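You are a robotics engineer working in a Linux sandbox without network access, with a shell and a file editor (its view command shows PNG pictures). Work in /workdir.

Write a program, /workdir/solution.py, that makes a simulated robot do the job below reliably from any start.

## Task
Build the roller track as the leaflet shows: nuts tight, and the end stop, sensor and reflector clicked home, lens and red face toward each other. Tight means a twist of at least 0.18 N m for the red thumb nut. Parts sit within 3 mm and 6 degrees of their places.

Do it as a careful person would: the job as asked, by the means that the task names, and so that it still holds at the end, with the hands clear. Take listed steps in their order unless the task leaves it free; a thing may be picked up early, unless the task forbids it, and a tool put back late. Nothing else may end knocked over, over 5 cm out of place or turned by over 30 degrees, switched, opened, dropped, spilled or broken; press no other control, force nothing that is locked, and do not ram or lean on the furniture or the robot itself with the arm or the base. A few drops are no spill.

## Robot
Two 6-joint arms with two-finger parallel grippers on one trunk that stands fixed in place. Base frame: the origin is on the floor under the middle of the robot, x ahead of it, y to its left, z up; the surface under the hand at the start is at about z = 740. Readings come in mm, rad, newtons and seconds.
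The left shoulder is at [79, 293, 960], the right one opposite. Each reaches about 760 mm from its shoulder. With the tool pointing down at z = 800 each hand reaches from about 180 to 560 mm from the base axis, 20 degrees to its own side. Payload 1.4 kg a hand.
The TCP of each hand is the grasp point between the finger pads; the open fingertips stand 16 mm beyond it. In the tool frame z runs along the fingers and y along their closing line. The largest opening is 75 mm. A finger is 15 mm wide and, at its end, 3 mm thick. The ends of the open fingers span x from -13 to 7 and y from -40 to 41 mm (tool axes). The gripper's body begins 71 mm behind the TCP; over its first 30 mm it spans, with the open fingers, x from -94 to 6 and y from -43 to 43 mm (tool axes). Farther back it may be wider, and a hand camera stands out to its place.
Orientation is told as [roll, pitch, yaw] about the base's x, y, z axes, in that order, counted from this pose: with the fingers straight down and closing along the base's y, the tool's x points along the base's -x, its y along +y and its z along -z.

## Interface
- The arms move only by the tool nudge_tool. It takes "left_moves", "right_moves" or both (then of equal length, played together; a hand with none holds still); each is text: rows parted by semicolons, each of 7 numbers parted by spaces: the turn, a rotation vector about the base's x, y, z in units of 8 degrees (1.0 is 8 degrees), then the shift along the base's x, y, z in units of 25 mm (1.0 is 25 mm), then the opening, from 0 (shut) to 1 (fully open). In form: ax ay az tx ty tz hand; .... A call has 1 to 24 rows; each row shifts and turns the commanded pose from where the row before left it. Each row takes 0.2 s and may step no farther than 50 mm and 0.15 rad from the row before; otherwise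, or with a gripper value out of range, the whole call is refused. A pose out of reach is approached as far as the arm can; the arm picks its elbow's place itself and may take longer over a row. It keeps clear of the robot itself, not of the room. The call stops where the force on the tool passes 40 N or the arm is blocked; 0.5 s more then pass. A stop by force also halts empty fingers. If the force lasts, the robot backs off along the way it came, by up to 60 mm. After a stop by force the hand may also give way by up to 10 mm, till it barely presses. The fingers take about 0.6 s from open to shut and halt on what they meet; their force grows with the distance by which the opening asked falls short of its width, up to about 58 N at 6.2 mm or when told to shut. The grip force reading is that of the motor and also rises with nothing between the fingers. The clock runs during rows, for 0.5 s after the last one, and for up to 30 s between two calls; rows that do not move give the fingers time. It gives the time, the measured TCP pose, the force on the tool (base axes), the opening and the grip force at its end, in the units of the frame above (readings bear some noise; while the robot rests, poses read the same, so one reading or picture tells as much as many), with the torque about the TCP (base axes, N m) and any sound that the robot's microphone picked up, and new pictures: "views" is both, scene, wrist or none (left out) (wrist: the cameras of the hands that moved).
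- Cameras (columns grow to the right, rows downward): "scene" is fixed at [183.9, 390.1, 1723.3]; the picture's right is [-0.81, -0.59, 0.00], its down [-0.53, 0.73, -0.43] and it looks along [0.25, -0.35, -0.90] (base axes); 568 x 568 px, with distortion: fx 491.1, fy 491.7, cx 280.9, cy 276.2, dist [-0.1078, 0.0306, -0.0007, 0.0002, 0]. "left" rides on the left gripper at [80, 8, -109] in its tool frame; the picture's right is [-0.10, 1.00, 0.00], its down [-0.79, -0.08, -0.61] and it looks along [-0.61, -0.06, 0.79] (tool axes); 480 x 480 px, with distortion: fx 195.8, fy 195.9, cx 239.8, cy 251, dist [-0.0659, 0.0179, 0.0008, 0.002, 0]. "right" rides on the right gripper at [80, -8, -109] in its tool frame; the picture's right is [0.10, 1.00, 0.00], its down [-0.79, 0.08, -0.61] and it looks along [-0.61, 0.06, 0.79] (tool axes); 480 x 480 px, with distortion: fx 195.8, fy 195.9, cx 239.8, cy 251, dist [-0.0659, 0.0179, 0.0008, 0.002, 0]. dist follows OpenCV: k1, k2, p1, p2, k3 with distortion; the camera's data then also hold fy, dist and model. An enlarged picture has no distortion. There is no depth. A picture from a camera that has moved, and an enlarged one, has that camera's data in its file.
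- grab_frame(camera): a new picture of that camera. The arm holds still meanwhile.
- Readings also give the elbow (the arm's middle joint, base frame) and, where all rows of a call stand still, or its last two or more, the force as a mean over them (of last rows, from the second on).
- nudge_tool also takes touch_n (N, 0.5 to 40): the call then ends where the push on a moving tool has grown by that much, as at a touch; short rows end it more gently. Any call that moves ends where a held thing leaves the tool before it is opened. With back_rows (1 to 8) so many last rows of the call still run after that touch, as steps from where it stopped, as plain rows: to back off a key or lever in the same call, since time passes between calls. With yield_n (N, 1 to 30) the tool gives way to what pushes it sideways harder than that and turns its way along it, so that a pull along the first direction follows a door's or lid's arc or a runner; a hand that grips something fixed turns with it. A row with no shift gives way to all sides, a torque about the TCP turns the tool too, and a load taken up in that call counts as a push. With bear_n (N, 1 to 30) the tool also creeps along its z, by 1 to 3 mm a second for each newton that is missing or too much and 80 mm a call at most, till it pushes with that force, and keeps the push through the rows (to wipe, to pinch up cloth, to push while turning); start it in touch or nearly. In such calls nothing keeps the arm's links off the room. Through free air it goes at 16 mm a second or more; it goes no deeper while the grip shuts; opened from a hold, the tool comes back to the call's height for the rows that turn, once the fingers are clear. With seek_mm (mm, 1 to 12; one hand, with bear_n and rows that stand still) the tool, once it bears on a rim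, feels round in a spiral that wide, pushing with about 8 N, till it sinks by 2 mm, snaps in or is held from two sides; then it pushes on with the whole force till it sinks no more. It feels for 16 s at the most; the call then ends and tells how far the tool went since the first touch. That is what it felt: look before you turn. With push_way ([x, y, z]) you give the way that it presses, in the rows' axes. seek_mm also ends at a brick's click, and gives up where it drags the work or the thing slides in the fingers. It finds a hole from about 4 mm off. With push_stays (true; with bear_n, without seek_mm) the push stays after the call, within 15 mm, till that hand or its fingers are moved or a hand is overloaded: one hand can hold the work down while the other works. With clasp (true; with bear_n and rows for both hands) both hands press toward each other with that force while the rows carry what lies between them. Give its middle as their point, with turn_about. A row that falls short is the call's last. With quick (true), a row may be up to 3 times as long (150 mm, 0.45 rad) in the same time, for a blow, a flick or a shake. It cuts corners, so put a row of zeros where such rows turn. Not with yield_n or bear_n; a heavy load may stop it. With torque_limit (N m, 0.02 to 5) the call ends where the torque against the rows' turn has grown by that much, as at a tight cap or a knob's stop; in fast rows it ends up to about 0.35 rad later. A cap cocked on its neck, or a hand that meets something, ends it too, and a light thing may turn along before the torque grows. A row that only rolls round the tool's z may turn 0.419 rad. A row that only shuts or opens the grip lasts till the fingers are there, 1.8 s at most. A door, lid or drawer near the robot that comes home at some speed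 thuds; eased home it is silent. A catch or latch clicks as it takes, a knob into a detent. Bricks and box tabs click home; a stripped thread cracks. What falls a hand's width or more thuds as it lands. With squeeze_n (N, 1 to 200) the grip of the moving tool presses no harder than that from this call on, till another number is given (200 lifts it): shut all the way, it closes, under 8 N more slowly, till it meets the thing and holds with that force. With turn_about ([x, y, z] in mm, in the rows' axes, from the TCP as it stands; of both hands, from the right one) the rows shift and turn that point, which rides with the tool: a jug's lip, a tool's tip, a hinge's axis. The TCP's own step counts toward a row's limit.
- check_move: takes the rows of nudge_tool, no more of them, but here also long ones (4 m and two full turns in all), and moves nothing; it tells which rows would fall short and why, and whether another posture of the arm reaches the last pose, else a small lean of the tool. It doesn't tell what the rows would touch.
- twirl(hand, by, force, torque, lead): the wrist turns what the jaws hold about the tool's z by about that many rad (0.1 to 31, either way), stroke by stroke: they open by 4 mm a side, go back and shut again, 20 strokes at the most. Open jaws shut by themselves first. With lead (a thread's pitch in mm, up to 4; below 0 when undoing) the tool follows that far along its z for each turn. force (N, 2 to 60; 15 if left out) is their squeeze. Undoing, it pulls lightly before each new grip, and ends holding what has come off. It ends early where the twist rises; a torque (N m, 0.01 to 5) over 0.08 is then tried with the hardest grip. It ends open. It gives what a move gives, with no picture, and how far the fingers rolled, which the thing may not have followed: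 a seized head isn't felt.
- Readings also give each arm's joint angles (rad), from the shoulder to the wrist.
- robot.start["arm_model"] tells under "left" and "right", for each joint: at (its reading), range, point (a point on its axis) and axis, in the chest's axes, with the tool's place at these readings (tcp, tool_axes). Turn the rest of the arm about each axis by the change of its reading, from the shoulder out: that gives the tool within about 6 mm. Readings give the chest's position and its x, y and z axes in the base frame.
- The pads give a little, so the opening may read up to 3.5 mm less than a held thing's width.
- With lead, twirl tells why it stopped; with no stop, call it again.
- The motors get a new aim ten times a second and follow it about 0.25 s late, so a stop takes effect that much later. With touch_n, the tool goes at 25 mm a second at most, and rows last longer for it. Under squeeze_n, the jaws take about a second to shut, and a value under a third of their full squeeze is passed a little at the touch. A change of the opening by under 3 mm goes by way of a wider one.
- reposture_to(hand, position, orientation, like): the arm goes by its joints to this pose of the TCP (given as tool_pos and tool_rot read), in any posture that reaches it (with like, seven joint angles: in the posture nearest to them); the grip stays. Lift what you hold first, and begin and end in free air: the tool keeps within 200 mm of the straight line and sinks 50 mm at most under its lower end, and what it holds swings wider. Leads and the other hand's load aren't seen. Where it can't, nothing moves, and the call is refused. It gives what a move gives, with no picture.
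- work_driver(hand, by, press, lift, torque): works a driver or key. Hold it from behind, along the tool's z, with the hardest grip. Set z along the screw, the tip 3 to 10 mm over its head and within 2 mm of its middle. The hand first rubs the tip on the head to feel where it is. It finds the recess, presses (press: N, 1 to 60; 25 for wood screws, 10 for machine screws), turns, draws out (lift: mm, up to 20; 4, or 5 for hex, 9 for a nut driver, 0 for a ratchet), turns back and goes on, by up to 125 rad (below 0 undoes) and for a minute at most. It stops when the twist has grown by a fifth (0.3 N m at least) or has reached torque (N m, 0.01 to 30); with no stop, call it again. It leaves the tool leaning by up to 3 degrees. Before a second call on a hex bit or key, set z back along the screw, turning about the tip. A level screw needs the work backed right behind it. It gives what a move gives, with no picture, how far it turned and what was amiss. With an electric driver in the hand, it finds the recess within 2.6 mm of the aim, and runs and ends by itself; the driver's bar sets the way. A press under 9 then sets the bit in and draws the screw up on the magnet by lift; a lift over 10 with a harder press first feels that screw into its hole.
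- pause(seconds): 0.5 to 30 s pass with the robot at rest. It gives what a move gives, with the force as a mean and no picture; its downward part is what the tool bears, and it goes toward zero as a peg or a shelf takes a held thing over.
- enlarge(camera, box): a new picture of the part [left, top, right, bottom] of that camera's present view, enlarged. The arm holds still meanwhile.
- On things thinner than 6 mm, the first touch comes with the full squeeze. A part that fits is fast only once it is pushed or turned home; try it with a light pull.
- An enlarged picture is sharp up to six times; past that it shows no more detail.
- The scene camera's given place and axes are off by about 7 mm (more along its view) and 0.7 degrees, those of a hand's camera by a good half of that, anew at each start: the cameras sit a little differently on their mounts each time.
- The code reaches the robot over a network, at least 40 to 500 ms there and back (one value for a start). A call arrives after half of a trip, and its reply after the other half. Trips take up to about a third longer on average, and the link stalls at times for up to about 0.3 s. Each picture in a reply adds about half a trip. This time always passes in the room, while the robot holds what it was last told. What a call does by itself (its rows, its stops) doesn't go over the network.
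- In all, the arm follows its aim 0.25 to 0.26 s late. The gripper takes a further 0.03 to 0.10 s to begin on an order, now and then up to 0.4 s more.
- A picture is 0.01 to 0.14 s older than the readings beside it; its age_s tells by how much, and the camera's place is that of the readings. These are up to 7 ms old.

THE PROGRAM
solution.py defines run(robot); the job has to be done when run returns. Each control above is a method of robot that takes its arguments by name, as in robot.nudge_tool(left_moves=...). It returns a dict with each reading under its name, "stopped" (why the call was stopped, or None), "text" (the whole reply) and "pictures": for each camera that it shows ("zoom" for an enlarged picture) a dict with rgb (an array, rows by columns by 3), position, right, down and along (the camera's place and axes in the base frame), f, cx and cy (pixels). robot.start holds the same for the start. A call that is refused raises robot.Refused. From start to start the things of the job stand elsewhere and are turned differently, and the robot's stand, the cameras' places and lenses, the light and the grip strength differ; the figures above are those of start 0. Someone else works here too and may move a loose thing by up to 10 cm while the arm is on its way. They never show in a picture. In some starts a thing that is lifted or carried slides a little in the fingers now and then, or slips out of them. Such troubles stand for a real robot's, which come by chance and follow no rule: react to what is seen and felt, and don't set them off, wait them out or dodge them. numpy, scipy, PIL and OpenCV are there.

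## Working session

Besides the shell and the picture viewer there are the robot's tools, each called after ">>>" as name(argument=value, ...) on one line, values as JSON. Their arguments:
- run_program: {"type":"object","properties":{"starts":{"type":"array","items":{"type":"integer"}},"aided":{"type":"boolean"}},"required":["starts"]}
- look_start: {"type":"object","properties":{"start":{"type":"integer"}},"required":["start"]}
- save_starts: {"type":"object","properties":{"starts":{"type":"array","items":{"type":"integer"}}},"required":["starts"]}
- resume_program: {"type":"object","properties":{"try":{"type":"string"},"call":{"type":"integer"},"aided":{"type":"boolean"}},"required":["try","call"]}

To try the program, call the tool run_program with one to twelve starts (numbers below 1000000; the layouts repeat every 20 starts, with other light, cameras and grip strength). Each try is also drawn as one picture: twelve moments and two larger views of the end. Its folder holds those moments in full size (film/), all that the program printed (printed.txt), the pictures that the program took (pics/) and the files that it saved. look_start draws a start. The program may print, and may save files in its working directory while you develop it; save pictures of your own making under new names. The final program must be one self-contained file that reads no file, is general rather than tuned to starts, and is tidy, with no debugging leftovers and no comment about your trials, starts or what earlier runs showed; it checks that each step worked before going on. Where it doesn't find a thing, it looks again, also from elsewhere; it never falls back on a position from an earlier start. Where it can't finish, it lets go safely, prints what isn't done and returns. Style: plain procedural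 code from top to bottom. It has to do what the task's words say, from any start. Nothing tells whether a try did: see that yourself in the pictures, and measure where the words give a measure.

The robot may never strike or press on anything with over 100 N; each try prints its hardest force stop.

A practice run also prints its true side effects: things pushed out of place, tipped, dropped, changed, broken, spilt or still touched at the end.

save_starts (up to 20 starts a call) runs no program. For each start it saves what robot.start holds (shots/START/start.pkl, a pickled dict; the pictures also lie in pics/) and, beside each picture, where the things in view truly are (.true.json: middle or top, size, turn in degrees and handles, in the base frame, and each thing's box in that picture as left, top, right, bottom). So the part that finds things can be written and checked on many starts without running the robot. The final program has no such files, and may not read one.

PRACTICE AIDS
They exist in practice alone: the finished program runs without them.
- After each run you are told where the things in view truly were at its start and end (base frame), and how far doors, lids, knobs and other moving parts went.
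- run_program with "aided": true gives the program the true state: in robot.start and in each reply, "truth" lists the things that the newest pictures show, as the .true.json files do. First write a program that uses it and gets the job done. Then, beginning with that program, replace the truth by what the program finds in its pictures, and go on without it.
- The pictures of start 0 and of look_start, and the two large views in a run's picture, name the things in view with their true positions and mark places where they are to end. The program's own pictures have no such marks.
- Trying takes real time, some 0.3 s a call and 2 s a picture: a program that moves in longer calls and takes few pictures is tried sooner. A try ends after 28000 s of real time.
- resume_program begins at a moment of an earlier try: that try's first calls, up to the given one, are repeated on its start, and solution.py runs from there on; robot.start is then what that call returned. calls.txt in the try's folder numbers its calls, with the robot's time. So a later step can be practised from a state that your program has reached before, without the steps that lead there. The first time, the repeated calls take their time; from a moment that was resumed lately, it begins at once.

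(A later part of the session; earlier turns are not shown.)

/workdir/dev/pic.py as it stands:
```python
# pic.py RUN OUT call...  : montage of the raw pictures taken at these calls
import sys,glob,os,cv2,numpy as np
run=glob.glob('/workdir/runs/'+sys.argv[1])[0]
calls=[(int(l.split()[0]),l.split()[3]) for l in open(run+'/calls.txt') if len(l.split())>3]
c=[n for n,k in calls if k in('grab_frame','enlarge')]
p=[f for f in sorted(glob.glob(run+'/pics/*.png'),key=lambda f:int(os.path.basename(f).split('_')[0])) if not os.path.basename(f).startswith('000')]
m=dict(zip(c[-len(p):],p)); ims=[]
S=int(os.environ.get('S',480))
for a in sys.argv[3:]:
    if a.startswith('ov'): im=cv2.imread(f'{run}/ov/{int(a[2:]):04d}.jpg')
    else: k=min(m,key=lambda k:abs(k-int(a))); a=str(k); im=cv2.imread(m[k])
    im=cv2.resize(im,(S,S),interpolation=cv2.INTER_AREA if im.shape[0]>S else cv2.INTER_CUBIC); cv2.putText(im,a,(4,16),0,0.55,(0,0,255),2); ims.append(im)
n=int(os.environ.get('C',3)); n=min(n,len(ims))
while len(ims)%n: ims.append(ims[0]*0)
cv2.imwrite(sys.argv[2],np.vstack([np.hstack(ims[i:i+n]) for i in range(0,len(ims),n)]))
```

```bash
cd /workdir && cat src/h_plan.py src/j_bring.py
```

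```text
# ---------------------------------------------------------------- planning grips and places

def clearance(model, points):
    """About the least distance from the points to a model; below zero inside it."""
    least = 1e3
    for solid in model['solids']:
        near = points[((points - solid['centre']) ** 2).sum(1) < (solid['reach'] + 45) ** 2]
        if len(near) and 'planes' in solid:
            least = min(least, (near @ solid['planes'][:, :3].T + solid['planes'][:, 3]).max(1).min())
        elif len(near):
            along = (near - solid['centre']) @ solid['axis']
            out = np.linalg.norm(near - solid['centre'] - along[:, None] * solid['axis'], axis=1)
            least = min(least, np.maximum(np.abs(along) - solid['half'], out - solid['radius']).min())
    return least


def room(model, T, but=()):
    """How near a model at the pose T comes to each thing round it."""
    points, gaps = apply(T, model['points'][::4]), {}
    for name in things():
        if name not in but:
            pose, shape = where(name), frames[name]['model']
            theirs = apply(pose, shape['points'][::4])
            if np.all(theirs.min(0) < points.max(0) + 45) and np.all(theirs.max(0) > points.min(0) - 45):
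                gaps[name] = min(clearance(shape, apply(inverse(pose), points)), clearance(model, apply(inverse(T), theirs)))
    return gaps


def hand_room(T, opening, but, lift=90):
    """How near the hand comes to each thing on its way down to the tool pose T; what tips easily counts as nearer."""
    model = gripper_model(opening)
    gaps = {'table': apply(T, model['points'])[:, 2].min() - where('table')[2, 3]}
    for height in np.arange(0, lift + 1, 30):
        for name, distance in room(model, out_of(T, height), but).items():
            gaps[name] = min(distance - 10 * (name in POSTS), gaps.get(name, 1e3))
    return gaps


def make_grip(point, turn, pitch, back, width, final=False, cost=0.0, spare=6):
    """A way to hold a thing at a point of it, which lies by back beyond the TCP."""
    pose = shift(*point) @ rot_z(turn) @ rot_y(-pitch) @ TOOL_DOWN @ shift(0, 0, -back)
    return {'taken': pose, 'held': pose, 'pitch': pitch, 'width': width, 'opening': width + 2 * spare,
            'loose': width + 2 * spare, 'final': final, 'cost': cost + (pitch / 50) ** 2}


def bar_grips(height, back, offset):
    """Across a rail or strip; the final ones leave a hole in sight of the hand's camera."""
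    grips = [make_grip((-offset * way, 0, height), 90 - 90 * way, pitch, back, 16, True) for way in (1, -1) for pitch in range(0, 41, 10)]
    return grips + [make_grip((x, 0, height), turn, pitch, back, 16, cost=0.5 + abs(x) / 40)
                    for x in (0, 30, -30, 60, -60) for turn in (0, 180) for pitch in (0, 15, 30, 40, 50)]


def tooth_grips(teeth, pitches, back=13, cost=1.0):
    """With the fingers in the notches on both sides of a rail's tooth."""
    return [make_grip((x, 0, 32), turn, pitch, back, 25.8, cost=cost + abs(x) / 40, spare=1.3)
            for x in teeth for turn in both(90) for pitch in pitches]


def rail_grips():
    """Rails that are too far to take across are fetched by a tooth, the farthest by its near half."""
    teeth = NOTCHES[1:] - 16
    return bar_grips(22, 6, 30) + tooth_grips(teeth, (*range(0, 61, 5), 63, 66)) + tooth_grips(teeth, (64, 67, 70), 18, 3)


def strip_grips():
    """A strip that is just too far is taken with the hand leaning a little; it turns flat to the pads."""
    grips = bar_grips(8, 12, 48)
    bases = [grip for grip in grips if grip['final'] and grip['pitch'] <= 20]
    bases += [make_grip((x, 0, 8), turn, pitch, 12, 16, cost=2) for x in (0, 90, -90) for turn in (0, 180) for pitch in (0, 15)]
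    for grip, lean in product(bases, (-13, -7, 7, 13)):
        held = shift(0, 0, abs(lean) / 9) @ grip['held']
        grips.append({**grip, 'held': held, 'taken': shift(0, 0, 8) @ rot_x(lean) @ shift(0, 0, -8) @ held, 'opening': 25,
                      'cost': grip['cost'] + abs(lean) / 4})
    return grips


def nut_grips():
    return [make_grip((0, 0, 9.5), turn, pitch, 11, 25.4, pitch <= 30) for turn in range(0, 360, 15) for pitch in (0, 15, 30, 40, 47, 52)]


def roller_grips():
    """A roller is round, so the hand may lean aside by more when it sets it down than when it takes it."""
    grips = [make_grip((0, 0, 0), turn, pitch, back, 18, True, (back - 7) / 3, 3.5)
             for turn in (0, 180) for pitch in (0, 10, 20, 30) for back in (7, 11)]
    return [{**grip, 'taken': rot_x(before) @ grip['held'], 'held': rot_x(after) @ grip['held'], 'loose': 22.5,
             'cost': grip['cost'] + (before / 25) ** 2 + (after / 30) ** 2}
            for grip in grips for before in (0, 15, -15) for after in range(-30, 31, 10)]


def post_grips(point, widths, skews=(0,)):
    """Round the head of a standing thing, whose widths across the ways of closing are given; it turns flat to the pads.

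    The other hand's camera sees best how it sits in the fingers if they close along its y."""
    grips = [make_grip(point, turn, pitch, 6, width, pitch <= 30, turn % 180 / 90, 7) for turn, width in widths.items()
             for pitch in (0, 10, 20, 30, 45, 55, 65, 72)]
    return [{**grip, 'taken': rot_z(skew) @ grip['held'], 'opening': grip['opening'] + abs(skew) / 4, 'cost': grip['cost'] + abs(skew) / 10}
            for grip in grips for skew in skews]


GRIPS = {'rail': rail_grips(), 'strip': strip_grips(), 'nut': nut_grips(), 'steel': roller_grips(), 'orange': roller_grips(),
         'sensor': post_grips((0, 0, 66), {0: 20, 180: 20, 90: 22.8, -90: 22.8}, (0, 15, -15, 30, -30)),
         'reflector': post_grips((0.5, 0, 68), {0: 22.8, 180: 22.8, 90: 10.7, -90: 10.7}),
         'stop': post_grips((0, 0, 48), {0: 8, 180: 8})}


def side_grips(middle, back, width, spare):
    """Across a rail or strip that lies on its side; middle is the height of its middle when upright."""
    grips = [make_grip((x, 0, 1), turn, pitch, back, width, cost=abs(x) / 40, spare=spare)
             for x in (16, -16, 48, -48) for turn in (0, 180) for pitch in (0, 15, 30, 40)]
    return [{**grip, 'taken': T @ grip['taken'], 'held': T @ grip['held']}
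            for grip in grips for T in (shift(0, 0, middle) @ rot_x(roll) for roll in both(90))]


def slant_grips(point, widths, pitches, backs):
    """From the side or from below, and only as deep as the table allows."""
    return [{**make_grip(point, turn, pitch, back, width), 'cost': back / 4 - 2}
            for turn, width in widths.items() for pitch in pitches for back in backs]


# For things that have fallen over: further grips, tilts from which they drop upright, and tilts halfway to upright.
SLANTS = [sign * pitch for sign in (1, -1) for pitch in (42, 50, 58, 66, 78, 90, 105)]
ODD_GRIPS = {'rail': tooth_grips((-48, -16, 16, 48), (-55, -50, -45, -40, -30, -15, 55, 60, 66), 14) + side_grips(17, 11, 34, 6),
             'strip': side_grips(6, 13, 12, 3), 'steel': [], 'orange': [],
             'nut': slant_grips((0, 0, 9), {90: 25.4, -90: 25.4}, range(-180, 180, 6), (11, 14.5)),
             'sensor': slant_grips((0, 0, 66), {0: 20, 180: 20, 90: 22.8, -90: 22.8}, SLANTS, (11,)),
             'reflector': slant_grips((0.5, 0, 68), {0: 22.8, 180: 22.8, 90: 10.7, -90: 10.7}, SLANTS, (11, 15.5)),
             'stop': slant_grips((0, 0, 46), {90: 50, -90: 50}, SLANTS, (11, 16.5)) + slant_grips((0, 0, 46), {0: 8, 180: 8}, SLANTS, (8,))}
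ODD_GRIPS['rail'] += [{**grip, 'taken': T @ grip['taken'], 'held': T @ grip['held']}
                      for grip in bar_grips(22, 6, 30) for T in [shift(0, 0, RAIL_HEIGHT) @ rot_x(180)] if not grip['final']]
ODD_GRIPS['nut'] += [{**grip, 'taken': rot_z(turn) @ grip['held']}
                     for grip in ODD_GRIPS['nut'] if 130 < abs(grip['pitch']) < 145 for turn in range(20, 180, 20)]
LEANING = {'rail': 12, 'strip': 38, 'nut': 20}
HALFWAY = {'rail': (90, 125), 'strip': (90,), 'nut': (98,), 'stop': (90,), 'sensor': (90,), 'reflector': (90,)}
RAKE_GRIPS = [make_grip((-100 * way, 0, 8), 90 - 90 * way, pitch, 12, 16) for way in (1, -1) for pitch in range(10, 51, 5)]


def hand_height(tools, opening):
    """How high the hand's lowest corner is over the table, at a tool pose or each of a stack."""
    corners = np.vstack([solid['corners'] for solid in gripper_model(opening)['solids']])
    return (tools[..., 2, :3] @ corners.T).min(-1) + tools[..., 2, 3] - where('table')[2, 3]


def hold_costs(hand, poses, grips, how, lift=25):
    """For each pose of a thing and each grip, how awkward it is to have the thing 'taken' or 'held' there and above."""
    tools = np.array(poses)[:, None] @ np.array([grip[how] for grip in grips])
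    costs = np.maximum(strain(hand, tools), strain(hand, shift(0, 0, lift) @ tools)) + [grip['cost'] / 2 for grip in grips]
    for k, grip in enumerate(grips):
        costs[hand_height(tools[:, k], grip['opening' if how == 'taken' else 'loose']) <= 0.5, k] = np.inf
    return costs


def holdable(name, pose, grip, how):
    return min(hand_room(pose @ grip[how], grip['opening' if how == 'taken' else 'loose'], [name]).values()) > 0.5


def holds(name, poses, grips, how, lift, most):
    """Ways to hold a thing at any of these poses, as (cost, hand, grip): the best first, and at most so many of a pitch."""
    options = []
    for hand in HANDS:
        costs = hold_costs(hand, poses, grips, how, lift)
        options += [(costs[:, k].min(), hand, grip, poses[costs[:, k].argmin()]) for k, grip in enumerate(grips)]
    found = []
    for cost, hand, grip, pose in sorted(options, key=lambda option: option[0]):
        alike = sum(option[1] == hand and option[2]['pitch'] == grip['pitch'] for option in found)
        if cost < np.inf and alike < most and holdable(name, pose, grip, how):
            found.append((cost, hand, grip))
    return found


def blocking(name, grips):
    """The loose things that are in the way of the best grip on a thing."""
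    costs = np.min([hold_costs(hand, [where(name)], grips, 'taken')[0] for hand in HANDS], axis=0)
    for k in np.argsort(costs)[:np.isfinite(costs).sum()]:
        met = [thing for thing, distance in hand_room(where(name) @ grips[k]['taken'], grips[k]['opening'], [name]).items() if distance <= 0.5]
        if met and movable(met):
            return met
    return []


def has_fallen(name):
    return kind_of(name) not in ROLLERS and bool(where(name)[2, 2] < 0.9)


def final_grips(name):
    return [grip for grip in GRIPS[kind_of(name)] if grip['final']]


def direct_plan(name, endings, pose, limit):
    """The hand and grip that take a thing from this pose straight to one of the endings, or None."""
    firsts = np.array([hold_costs(hand, [pose], [grip], 'taken')[0, 0] for _, hand, grip in endings])
    for k in np.argsort(firsts + [2 * ending[0] for ending in endings]):
        if firsts[k] < limit and holdable(name, pose, endings[k][2], 'taken'):
            return endings[k][1:]
    return None


def lowest_of(name, pose):
    return apply(pose, MODELS[kind_of(name)]['points'])[:, 2].min()


def aloft(name, pose):
    """Whether a thing at this pose is up on the plate or on what is built there."""
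    return lowest_of(name, pose) > where('table')[2, 3] + 6


def on_plate(name):
    return np.all(np.abs(apply(relative(name, 'plate'), frames[name]['model']['points'])[:, :2]) < (165, 103), axis=1).any()


def resting(name, tilts):
    """A thing's poses on the table with these tilts to either side; upright if there are none."""
    axes = (rot_x, rot_y) if name in ('sensor', 'reflector') else (rot_x,)
    poses = [axis(sign * tilt) for tilt in tilts for axis in axes for sign in (1, -1)] or [np.eye(4)]
    return [shift(0, 0, where('table')[2, 3] - lowest_of(name, pose) + 2 * (0.1 < abs(pose[2, 2]) < 0.99)) @ pose for pose in poses]


def spots(name, tilts):
    """Poses in which a thing might be set down: upright, or else with one of these tilts."""
    if kind_of(name) in ROLLERS:
        return np.array([pose @ rot_z(turn) for pose in free_notches(name, 'cradle') for turn in (0, 180)])
    turns, rests = range(0, 360, 15), resting(name, tilts)
    poses = [shift(x, y) @ T for T in [rot_z(turn) @ rest for turn in turns for rest in rests]
             for x in range(310, 680, 20) for y in range(-560, 561, 10 * len(rests) + 10)]
    if kind_of(name) == 'rail':
        poses += [where('plate') @ shift(-5, y, PLATE_TOP - where('table')[2, 3]) @ rot_z(turn) @ rest
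                  for y in (0, 15, -15, -30) for turn in (0, 180) for rest in rests]
    strips = [thing for thing in session['fitted'] if kind_of(thing) == 'strip']
    if kind_of(name) == 'nut' and len(strips) == 2 and not has_fallen(name):
        poses += [where(strip) @ shift(x, 0, STRIP_HEIGHT) @ rot_z(turn) for strip in strips for x in range(-80, 81, 20) for turn in turns]
    return np.array(poses)


def free_spot(name, pose, keep_out):
    """Whether a thing can lie at this pose, well clear of others and of the spaces keep_out."""
    model = frames[name]['model']
    if any(clearance(space, apply(pose, model['points'][::4])) < 30 for space in keep_out):
        return False
    if aloft(name, pose):
        return min(room(model, shift(0, 0, 20) @ pose, [name]).values(), default=1e3) > 12
    return on_the_table(apply(pose, model['points'][::4]), 20).all() and min(room(model, pose, [name]).values(), default=1e3) > 22


def best_spot(name, beginnings, endings, keep_out=(), tilts=()):
    """The hand, grip and spot to set a thing down with one of the beginnings, so that one of the endings, if any, can take it up."""
    poses, tested = spots(name, tilts), {}
    firsts, seconds = (np.array([cost + hold_costs(hand, poses, [grip], how)[:, 0] for cost, hand, grip in options] or [np.zeros(len(poses))])
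                       for options, how in ((beginnings, 'held'), (endings, 'taken')))
    totals = firsts.min(0) + seconds.min(0) + np.linalg.norm(poses[:, :3, 3] - where(name)[:3, 3], axis=1) / 400
    for k in np.argsort(totals)[:np.isfinite(totals).sum()]:
        key = (*poses[k, :3, 3], 0 if kind_of(name) == 'nut' else round(yaw_of(poses[k])) % 180, *poses[k, :2, 2].round(1))
        if key not in tested:
            tested[key] = free_spot(name, poses[k], keep_out)
        _, hand, grip = beginnings[firsts[:, k].argmin()]
        if tested[key] and holdable(name, poses[k], grip, 'held'):
            if not endings or holdable(name, poses[k], endings[seconds[:, k].argmin()][2], 'taken'):
                return hand, grip, poses[k]
    return None


def any_grip(grips):
    return [(0, hand, grip) for hand in HANDS for grip in grips]


def parking(name, beginnings, endings=(), keep_out=()):
    """A hand, grip and spot for a thing: where the endings can take it, or else upright anywhere, or else nearer to upright."""
    kind, anywhere = kind_of(name), any_grip(final_grips(name))
    plan = endings and best_spot(name, beginnings, endings, keep_out) or best_spot(name, beginnings, anywhere, keep_out)
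    if plan or not has_fallen(name):
        return plan
    leaning = [LEANING[kind]] if kind in LEANING else []
    samples = spots(name, leaning)[::7]
    righting = [(0, hand, grip) for _, hand, grip in any_grip(ODD_GRIPS[kind]) if np.array_equal(grip['taken'], grip['held'])
                and np.mean(hold_costs(hand, samples, [grip], 'held') < np.inf) > 0.005]
    return (leaning and best_spot(name, beginnings, (), keep_out, leaning)
            or best_spot(name, beginnings, righting, keep_out, HALFWAY[kind][:1])
            or where(name)[2, 2] < -0.5 and best_spot(name, beginnings, (), keep_out, HALFWAY[kind][-1:]))


def lookouts(hand, tool, bodies, targets):
    """Poses of the other hand from which its camera sees the targets across the view of this hand's camera, the best first."""
    eyes, poses = camera_poses(other(hand), targets.mean(0), (22, 28, 34, 42, 50, 62), (280, 330, 380, 440))
    scores = 0
    for target in targets:
        shown = [cast_rays(unit(eyes - point), [(model, shift(*-point) @ T) for model, T in bodies])[3] < 0
                 for point in target + np.array([(0, 0, -8), (0, 0, -4), (15, 0, 0), (-15, 0, 0), (0, 15, 0), (0, -15, 0)])]
        across = np.linalg.norm(np.cross(unit(eyes - target), unit(apply(tool, (80, 0, -109)) - target)), axis=1)
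        scores = scores + np.sqrt(np.mean(shown, axis=0) * 300 / np.linalg.norm(eyes - target, axis=1)) * across / len(targets)
    return poses[np.argsort(0.08 * strain(other(hand), poses) - scores)]


def space_over(points, margin=0):
    """A model, in the base frame, of the space over the outline of these points."""
    model, outline = new_model(), points[ConvexHull(points[:, :2]).vertices, :2]
    outline += margin * unit(outline - outline.mean(0))
    add_hull(model, [(x, y, TABLE + z) for x, y in outline for z in (-20, 100)], GREY)
    return {**model, 'points': points}


def swept(name, goal, margin=0):
    """The space that a thing passes through as it slides to the pose goal."""
    return space_over(np.vstack([apply(T, frames[name]['model']['points']) for T in (where(name), goal)]), margin)


def movable(names):
    return all(name in LOOSE + POSTS and name not in session['fitted'] for name in names)


def hindering(tool, name):
    """What shut fingertips at a thing would meet besides it."""
    return [thing for thing, distance in hand_room(tool, 0, [name], 30).items() if distance < (0.5 if thing == 'table' else 4)]


def drag_plans(name):
    """Ways to draw a far strip or rail nearer with shut fingertips, the best first, as (hand, tool pose, way).

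    It is hooked from behind; an upright rail is pressed on its top, and has to go aslant lest it tips.
    A strip on its side is pressed on its top so that it does tip."""
    pose, plans = where(name), []
    points = apply(pose, frames[name]['model']['points'])
    middle = (points.min(0) + points.max(0)) / 2
    for hand in HANDS:
        inward, across = toward_shoulder(hand, pose), unit(np.cross(UP, pose[:3, 0]))
        across *= np.sign(across @ inward)
        ways, back, tip = [across], across, middle - (np.ptp(points @ across) / 2 + 5) * across
        if kind_of(name) == 'rail' and not has_fallen(name):
            ways, back, tip = [unit(across + 1.7 * sign * pose[:3, 0]) for sign in (1, -1)], inward, apply(pose, (12, 0, RAIL_HEIGHT + 2)) - 4 * across
        if kind_of(name) == 'strip' and has_fallen(name):
            tip = np.r_[middle[:2], points[:, 2].max() + 2]
        for roll in both(90):
            tools = [tool_pose(tip, np.degrees(np.arctan2(-back[1], -back[0])), pitch, roll) @ shift(0, 0, -16) for pitch in range(8, 72, 3)]
            costs = strain(hand, np.array(tools)) + (np.arange(8, 72, 3) / 50) ** 2
            usable = [k for k in np.nonzero(costs < np.inf)[0][:7] if movable(hindering(tools[k], name))]
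            for k in {*usable[:1], *sorted(usable, key=lambda k: costs[k])[:1]}:
                plans += [(costs[k] - 2 * way @ inward, hand, tools[k], way) for way in ways]
    return [plan[1:] for plan in sorted(plans, key=lambda plan: plan[0])]


def too_far(nut):
    return not has_fallen(nut) and min(hold_costs(hand, [where(nut)], GRIPS['nut'], 'taken').min() for hand in HANDS) > 2.3


def rake_plans(name, stick):
    """Ways to draw a far nut nearer with the end of a strip, the best first.

    Each is a cost, a hand, its grip, the strip's pose, the stroke, and the things that are in the way."""
    plans, found = [], []
    for hand, heading, side, grip, length in product(HANDS, range(0, 360, 6), (1, -1), RAKE_GRIPS, (45, 80)):
        far_end = -np.sign(grip['held'][0, 3])
        pose = shift(*where(name)[:3, 3]) @ rot_z(heading) @ shift(-108 * far_end, -27 * side, 3)
        stroke = length * side * pose[:3, 1]
        gain = stroke @ toward_shoulder(hand, where(name))
        if gain > 0.45 * length and reach_of(hand, (pose @ grip['held'])[:3, 3]) < 700:
            cost = hold_costs(hand, [pose, shift(*stroke) @ pose], [grip], 'held').max()
            plans += [(cost - gain / 20, hand, grip, pose, stroke)] * bool(cost < np.inf)
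    for cost, hand, grip, pose, stroke in sorted(plans, key=lambda plan: plan[0]):
        gaps = [room(MODELS['strip'], shift(*k * stroke) @ pose, [name, stick]) for k in (0, 0.5, 1)]
        gaps += [hand_room(shift(*k * stroke) @ pose @ grip['held'], 16, [stick], 0) for k in (0, 1)]
        gaps += [{thing: distance - 15 for thing, distance in room(MODELS['nut'], shift(*stroke) @ where(name), [name, stick]).items()}]
        met = sorted({thing for near in gaps for thing, distance in near.items() if distance < 5 and thing != 'table'})
        if movable(met) and not any(kind_of(thing) == 'nut' and too_far(thing) for thing in met):
            found.append((cost + 5 * len(met), hand, grip, pose, stroke, met))
    return sorted(found, key=lambda plan: plan[0])


# ---------------------------------------------------------------- bringing things within reach

STUDS = [(x, y) for x in both(STUD_X) for y in (STUD_Y, -STUD_Y)]
STUD_REACH, PLATE_FARTHEST = 500.0, 445.0
EASY, HARD = 1.6, 3.8


def in_the_way(name, goal):
    """The things that a thing would meet on its way over the table to the pose goal."""
    before = room(frames[name]['model'], where(name), [name])
    return [thing for thing, distance in room(swept(name, goal), np.eye(4), [name]).items()
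            if distance < min(14, before.get(thing, 1e3) - 1)]


def draw_nearer(name, endings, keep_out):
    """One step toward drawing a far strip or rail in: a stroke, or clearing its way.  Tells whether there was any."""
    @lru_cache
    def far_enough(*way):
        return next((k for k in (20, 40, 60) if direct_plan(name, endings, shift(*(k - 8) * np.array(way)) @ where(name), EASY)), 80)

    for limit, clearing, (hand, tool, way) in product((HARD, np.inf), (False, True), drag_plans(name)):
        enough = 20 if kind_of(name) == 'strip' and has_fallen(name) else far_enough(*way)
        for length in [k for k in range(enough, 19, -20) if max(strain(hand, tool), strain(hand, shift(*k * way) @ tool)) < limit]:
            obstacles = in_the_way(name, shift(*length * way) @ where(name))
            obstacles += [thing for k in (0, length / 2, length + 5) for thing in hindering(shift(*k * way) @ tool, name)]
            if not obstacles and (clearing or length >= min(enough, 40)):
                drag(hand, name, tool, way, length)
                return True
            if clearing and movable(obstacles):
                move_on(obstacles[0], (), [swept(name, shift(*200 * way) @ where(name)), *keep_out])
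                return True
    return False


def move_on(name, endings, keep_out=()):
    """Brings a thing a step nearer to where one of the endings can take it up, and out of the spaces keep_out."""
    make_out(name)
    kind, fallen = kind_of(name), has_fallen(name)
    grips = GRIPS[kind] + ODD_GRIPS[kind] * fallen
    beginnings = holds(name, [where(name)], grips, 'taken', 20, 2 + 2 * fallen)
    far = not beginnings or beginnings[0][0] > (EASY + 0.5 if kind == 'strip' else 7)
    far = far or kind == 'strip' and fallen and not aloft(name, where(name))
    if far and kind in ('strip', 'rail') and len(keep_out) < 4 and draw_nearer(name, endings or any_grip(final_grips(name)), keep_out):
        return
    plan = beginnings and parking(name, beginnings, endings, keep_out)
    if plan:
        hand, grip, spot = plan
        take_up(hand, name, grip)
        set_down(hand, spot)
        return
    in_front = blocking(name, grips) if len(keep_out) < 4 else []
    if not in_front:
        frames[name]['model'], session['lost'][name] = None, where(name)
        raise Trouble(f'there is no way to fetch the {name}')
    move_on(in_front[0], (), [swept(name, shift(-150, 0, 0) @ where(name), 40), *keep_out])


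def fetch(name, endings):
    """Takes a thing up with one of the endings; returns the hand."""
    for _, hand, grip in endings:
        if arms[hand]['holds'] == name and np.allclose(grip['held'], arms[hand]['grip']['held']):
            return hand
    empty_hands()
    for _ in range(12):
        make_out(name)
        plan = direct_plan(name, endings, where(name), EASY)
        if not plan and kind_of(name) == 'strip' and not has_fallen(name) and draw_nearer(name, endings, ()):
            continue
        plan = plan or direct_plan(name, endings, where(name), HARD)
        if plan:
            take_up(plan[0], name, plan[1])
            return plan[0]
        move_on(name, endings)
    raise Trouble(f'the {name} does not come within reach')


def rake(name, stick, plans):
    """Draws a nut that no hand reaches a stroke nearer with a loose strip."""
    hand = fetch(stick, [plan[:3] for plan in plans if not plan[5]])
    for _, side, grip, pose, stroke, met in rake_plans(name, stick):
        if side == hand and not met and np.allclose(grip['held'], arms[hand]['grip']['held']):
            drag(hand, name, tool_for(hand, pose), unit(stroke), np.linalg.norm(stroke))
            return


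def gather_nuts():
    """Brings all nuts within reach, while a strip is still loose."""
    stick = next(strip for strip in things('strip') if strip not in session['fitted'])
    for _ in range(14):
        options = [(nut, plans) for nut in things('nut') if too_far(nut) for plans in [rake_plans(nut, stick)] if plans]
        if not options:
            break
        nut, plans = min(options, key=lambda option: option[1][0][0])
        _, _, grip, pose, stroke, met = plans[0]
        if met:
            empty_hands()
            points = np.vstack([apply(pose, MODELS['strip']['points']), apply(pose @ grip['held'], gripper_model(16)['points'])])
            move_on(met[0], (), [space_over(np.vstack([points, points + stroke])), swept(nut, shift(-150, 0, 0) @ where(nut), 100)])
        else:
            rake(nut, stick, plans)
    empty_hands()


def plate_goal():
    """The first place on the plate's way toward the robot where the hands reach all of it."""
    for pull in range(0, 260, 5):
        goal = shift(-pull, 0, 0) @ where('plate')
        if goal[0, 3] < PLATE_FARTHEST and max(reach_to(apply(goal, (*stud, 0))) for stud in STUDS) < STUD_REACH:
            break
    return goal


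def stud_grip(hand, poses):
    """The tool's pose in the plate's frame that best holds a near stud with the plate at these poses."""
    options = [make_grip((-SIDE[hand] * STUD_X, -STUD_Y, 48), 90, pitch, 6, 6) for pitch in range(0, 50, 5)]
    return options[np.minimum(hold_costs(hand, poses, options, 'taken'), 9).sum(0).argmin()]['taken']


def draw_plate(goal):
    """Draws the plate over the table by its two near studs."""
    start = where('plate')
    way = unit((goal - start)[:3, 3] * (1, 1, 0))
    grips = {hand: stud_grip(hand, [start]) for hand in HANDS}
    for height in (70, 35, 0):
        follow({hand: route(hand, shift(0, 0, height) @ where('plate') @ grips[hand]) for hand in HANDS}, 36 if height > 50 else 12, 26)
        if not all([look(hand, 'plate') for hand in HANDS]):
            find_again('plate')
            raise Trouble('the plate had moved')
    set_fingers({hand: 0 for hand in HANDS}, squeeze_n=200)
    forces = {hand: 8.0 for hand in HANDS}
    for _ in range(12):
        now = where('plate')
        left = gap(goal, now) * (1, 1, 0, 0, 0, 1)
        note('plate', left, forces)
        if left[:3] @ way < 8:
            break
        aim = nudged(now, left * min(1, 40 / np.linalg.norm(left[:2])))
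        held = {hand: relative(hand, 'plate') for hand in HANDS}
        goals = {hand: aim @ stud_grip(hand, [now, aim, shift(*70 * way) @ aim]) for hand in HANDS}
        follow({hand: line(hand, where(hand), goals[hand]) for hand in HANDS}, 6,
               pushes={hand: push_for(hand, forces[hand] * way) for hand in HANDS})
        forces = {hand: np.clip(forces[hand] + 0.12 * (goals[hand] - where(hand))[:3, 3] @ way, 3, 22) for hand in HANDS}
        moved = np.mean([apply(where(hand), (0, 0, 6)) - apply(now @ held[hand], (0, 0, 6)) for hand in HANDS], axis=0)
        lay('plate', shift(*moved[:2]) @ frames['plate']['pose'])
        for hand in HANDS:
            look(hand, 'plate')
    relax(HANDS)
    set_fingers({hand: 26 for hand in HANDS})
    relax(HANDS)
    follow({hand: line(hand, where(hand), raised(hand, where(hand), 70)) for hand in HANDS}, 12)
    lay('plate', frames['plate']['pose'])
    doubt('plate', (0, 0, 0.4, 0, 0.004, 0))
    for hand in HANDS:
        look(hand, 'plate')


def bring_plate():
    goal = plate_goal()
    for _ in range(12):
        obstacles = [name for name in in_the_way('plate', goal) if name in LOOSE]
        if not obstacles:
            break
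        move_on(obstacles[0], (), [swept('plate', goal)])
    if np.linalg.norm(gap(goal, where('plate'))[:2]) > 12:
        draw_plate(goal)
    if np.linalg.norm(gap(plate_goal(), where('plate'))[:2]) > 15:
        raise Trouble('the plate is still too far away')
```

```bash
cd /workdir && grep -E "(drag (left|right)|touch|dragged) rail" runs/03*/log.txt runs/02*/log.txt | cut -c6-150 | head -60; awk '$1>=133 && $1<=146' runs/038_start127/log.txt | cut -c1-150; S=480 C=3 python dev/pic.py 038_start127 tmp/m.png 136 138 143
```

```text
035_start67/log.txt: 157  231.5 drag left rail 2 [794.99, 227.48, 740.25] [-0.46, 0.89, 0.0] 80 65.0 0.47
035_start67/log.txt: 163  244.4 touch rail 2 [-2.9, -3.23, -5.35, -0.01, 0.02, -0.01] [-7.0, 0.0, 7.2]
035_start67/log.txt: 174  265.1 dragged rail 2 72.75101646913652 [799.02, 226.46, 740.14] 86.57739380159033
035_start67/log.txt: 174  265.1 drag left rail 2 [799.02, 226.46, 740.14] [-0.45, 0.89, 0.0] 80 68.0 0.5
035_start67/log.txt: 179  284.6 touch rail 2 [-1.22, -0.97, -3.73, 0.0, 0.01, -0.0] [-4.7, 2.0, 7.5]
035_start67/log.txt: 183  291.4 dragged rail 2 77.45237073168555 [768.4, 295.32, 740.11] 87.91073059225737
036_start107/log.txt: 128  251.1 drag left rail 2 [795.67, 227.76, 739.74] [-0.46, 0.89, 0.0] 80 68.0 0.5
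036_start107/log.txt: 134  267.2 touch rail 2 [-2.05, -1.64, -4.96, -0.0, 0.01, -0.0] [-7.5, 0.8, 7.5]
036_start107/log.txt: 147  296.7 dragged rail 2 74.40018308810845 [797.39, 237.23, 734.61] 87.00980746558268
036_start107/log.txt: 147  296.7 drag left rail 2 [797.39, 237.23, 734.61] [-0.46, 0.89, -0.0] 80 68.0 0.63
036_start107/log.txt: 152  313.9 touch rail 2 [-2.41, 0.36, -3.81, -0.0, 0.01, 0.0] [-3.4, 1.3, 6.8]
036_start107/log.txt: 156  322.0 dragged rail 2 74.71683445274773 [767.72, 303.96, 734.92] 87.96707442857414
036_start111/log.txt: 161  294.8 drag left rail 2 [800.77, 423.18, 738.98] [-0.78, -0.62, -0.0] 80 71.0 1.37
036_start111/log.txt: 168  312.7 touch rail 2 [-1.81, 0.85, -3.39, 0.0, 0.01, 0.0] [-7.0, -0.9, 7.8]
036_start111/log.txt: 172  320.9 drag left rail 2 [799.85, 423.29, 738.87] [-0.78, -0.62, -0.0] 80 71.0 1.27
036_start111/log.txt: 181  341.7 drag left rail 2 [795.18, 397.09, 748.21] [-0.95, 0.31, 0.0] 80 65.0 1.3
036_start111/log.txt: 188  368.4 touch rail 2 [2.53, -0.53, 6.23, -0.0, -0.02, -0.0] [-7.6, -1.5, 6.1]
036_start111/log.txt: 198  392.7 dragged rail 2 71.1573188487395 [724.87, 421.0, 748.63] 71.62906870408897
037_start122/log.txt: 148  261.3 drag left rail 2 [618.39, 324.65, 746.95] [-1.0, 0.09, 0.0] 80 22.999999999999993 0.01
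037_start122/log.txt: 153  283.1 touch rail 2 [0.69, -1.46, 1.48, -0.0, -0.0, -0.0] [-2.2, -0.3, 2.8]
037_start122/log.txt: 163  305.4 dragged rail 2 71.00213112040697 [542.49, 331.98, 745.77] 84.00406618990208
038_start127/log.txt: 133  203.7 drag left rail 2 [795.23, 227.42, 740.29] [-0.46, 0.89, -0.0] 80 68.0 0.47
038_start127/log.txt: 139  217.4 touch rail 2 [-2.45, -0.63, -5.1, -0.01, 0.02, 0.0] [-2.9, -1.2, 6.8]
038_start127/log.txt: 152  242.9 dragged rail 2 71.85792389023433 [814.15, 234.41, 747.19] 86.22813074201657
029_start11/log.txt: 118  191.1 drag left rail 2 [800.34, 422.67, 738.9] [-0.78, -0.62, 0.0] 80 71.0 1.32
029_start11/log.txt: 125  204.1 touch rail 2 [-2.45, 1.21, -2.72, -0.0, 0.01, -0.0] [-5.8, 0.4, 7.9]
029_start11/log.txt: 132  213.9 dragged rail 2 90.39780030447288 [772.5, 392.5, 738.7] 72.0
029_start11/log.txt: 132  213.9 drag left rail 2 [772.5, 392.5, 738.7] [-0.75, -0.66, 0.0] 80 59.00000000000001 0.28
029_start11/log.txt: 137  221.6 drag left rail 2 [773.47, 392.92, 738.64] [-0.76, -0.65, -0.0] 80 59.00000000000001 0.32
029_start11/log.txt: 142  227.8 drag left rail 2 [777.5, 397.5, 738.64] [-0.75, -0.66, 0.0] 80 62.0 0.3
029_start11/log.txt: 147  234.1 drag left rail 2 [777.5, 397.5, 738.64] [-0.75, -0.66, 0.0] 80 62.0 0.3
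029_start11/log.txt: 152  240.3 drag left rail 2 [777.5, 397.5, 738.64] [-0.75, -0.66, 0.0] 80 62.0 0.3
029_start11/log.txt: 157  246.6 drag left rail 2 [777.5, 397.5, 738.64] [-0.75, -0.66, 0.0] 80 62.0 0.3
029_start7/log.txt: 122  173.7 drag left rail 2 [796.27, 226.1, 741.09] [-0.46, 0.89, 0.0] 80 65.0 0.5
029_start7/log.txt: 127  183.6 touch rail 2 [-1.96, 0.4, -4.41, -0.0, 0.01, 0.01] [-7.5, 0.6, 7.4]
029_start7/log.txt: 134  192.2 dragged rail 2 78.92116412661827 [810.0, 340.0, 741.43] 90.0
029_start7/log.txt: 134  192.2 drag left rail 2 [810.0, 340.0, 741.43] [-0.51, -0.86, 0.0] 80 71.0 0.86
029_start7/log.txt: 139  200.1 drag left rail 2 [801.11, 234.47, 741.24] [-0.46, 0.89, 0.0] 80 68.0 0.53
029_start7/log.txt: 144  207.7 touch rail 2 [-1.22, 0.04, -3.59, -0.0, 0.01, 0.01] [-2.7, 1.0, 6.4]
029_start7/log.txt: 165  244.7 dragged rail 2 80.34745032339991 [792.21, 240.68, 741.51] 87.00547564445846
029_start7/log.txt: 165  244.7 drag left rail 2 [792.21, 240.68, 741.51] [-0.46, 0.89, 0.0] 80 62.0 0.46
029_start7/log.txt: 170  254.5 touch rail 2 [-3.44, -1.93, -5.58, -0.0, 0.03, 0.0] [-5.6, 0.8, 6.9]
029_start7/log.txt: 173  259.1 drag left rail 2 [798.61, 239.78, 741.88] [-0.46, 0.89, 0.0] 80 65.0 0.55
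029_start7/log.txt: 179  267.1 touch rail 2 [-3.24, 0.73, -3.96, 0.0, 0.02, 0.01] [-10.1, 1.0, 8.5]
029_start7/log.txt: 200  304.2 dragged rail 2 81.52592881797663 [797.51, 242.48, 742.14] 86.99696478171853
029_start7/log.txt: 200  304.2 drag left rail 2 [797.51, 242.48, 742.14] [-0.46, 0.89, 0.0] 80 65.0 0.49
029_start7/log.txt: 205  314.9 touch rail 2 [-2.75, 0.41, -4.48, 0.0, 0.01, 0.0] [-3.5, 1.9, 7.2]
029_start7/log.txt: 212  323.5 dragged rail 2 79.89225393199939 [830.0, 270.0, 742.22] 87.0
 133  203.7   fit plate ov148 share 0.83 sup 0.75 n 90 surprise 1.6 slack 0
 133  203.7   fit rail 1 ov148 share 0.98 sup 0.95 n 253 surprise 0.8 slack 0
 133  203.7 FITTED rail 1 True [[-0.17, 0.15, 0.1], [-0.17, 0.17, 0.22]]
 133  203.7 CHECKPOINT rail 1 fitted resume at 132
 133  203.7 drag left rail 2 [795.23, 227.42, 740.29] [-0.46, 0.89, -0.0] 80 68.0 0.47
 134  207.9   arrive r free move [ -19. -224.   21.] off [ 2.21  0.36 -2.25] dq [  3   2   7 -15  -1   8] F [-3.4  3.4 -2.4]
 135  213.1   arrive l free move [319. 347.  10.] off [0.61 2.63 2.86] dq [-5 -6  1  4 -5 -2] F [-10.1   2.2   3. ]
 136  213.1   fit rail 2 ov149 share 0.97 sup 0.89 n 86 surprise 4.4 slack 0
 137  215.1   arrive l free move [ -1.  -6. -32.] off [0.36 0.5  1.9 ] dq [-1 -4  1  1 -1 -1] F [-8.3  1.7  2.8]
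 138  215.1   fit rail 2 ov150 share 0.99 sup 0.96 n 71 surprise 2.5 slack 0
 139  217.4   arrive l push move [ -0.   1. -18.] off [-2.45 -0.63 -5.1 ] dq [ 2  0  6 11  1 12] F [-2.9 -1.2  6.8]
 139  217.4 touch rail 2 [-2.45, -0.63, -5.1, -0.01, 0.02, 0.0] [-2.9, -1.2, 6.8]
 140  221.0   arrive l push move [-34.  72.   5.] off [-14.25 -10.89 -35.94] dq [  9  26  19  47 -29   4] F [ 6.4 -3.4 -1.8]
 141  222.1   arrive l push move [0. 0. 0.] off [ 0.11 -0.53  1.18] dq [ 0 -3  3 -4 -3 -1] F [ 0.  -0.2 -0.2]
 142  224.1   arrive l free move [ 0.  0. 40.] off [-2.66 -0.24 -7.01] dq [ 0  8  6 -4 -2  0] F [ 5.4  0.2 -3.6]
 143  224.1   fit rail 2 ov151 share 0.24 sup 0.07 n 127 surprise 0.6 slack 0
 145  232.5   arrive l free move [-65. -19. 122.] off [-0.81 -0.73 -2.96] dq [  2  -1  12 -10   3  -3] F [-5.9  0.3 -1.4]
 146  232.5   fit plate ov152 share 0.00 sup 0.00 n 0 surprise 0.0 slack 0
 146  232.5   fit holder ov152 share 0.00 sup 0.00 n 0 surprise 0.0 slack 0
 146  232.5   fit cradle ov152 share 0.64 sup 0.70 n 11 surprise 3.9 slack 0
```

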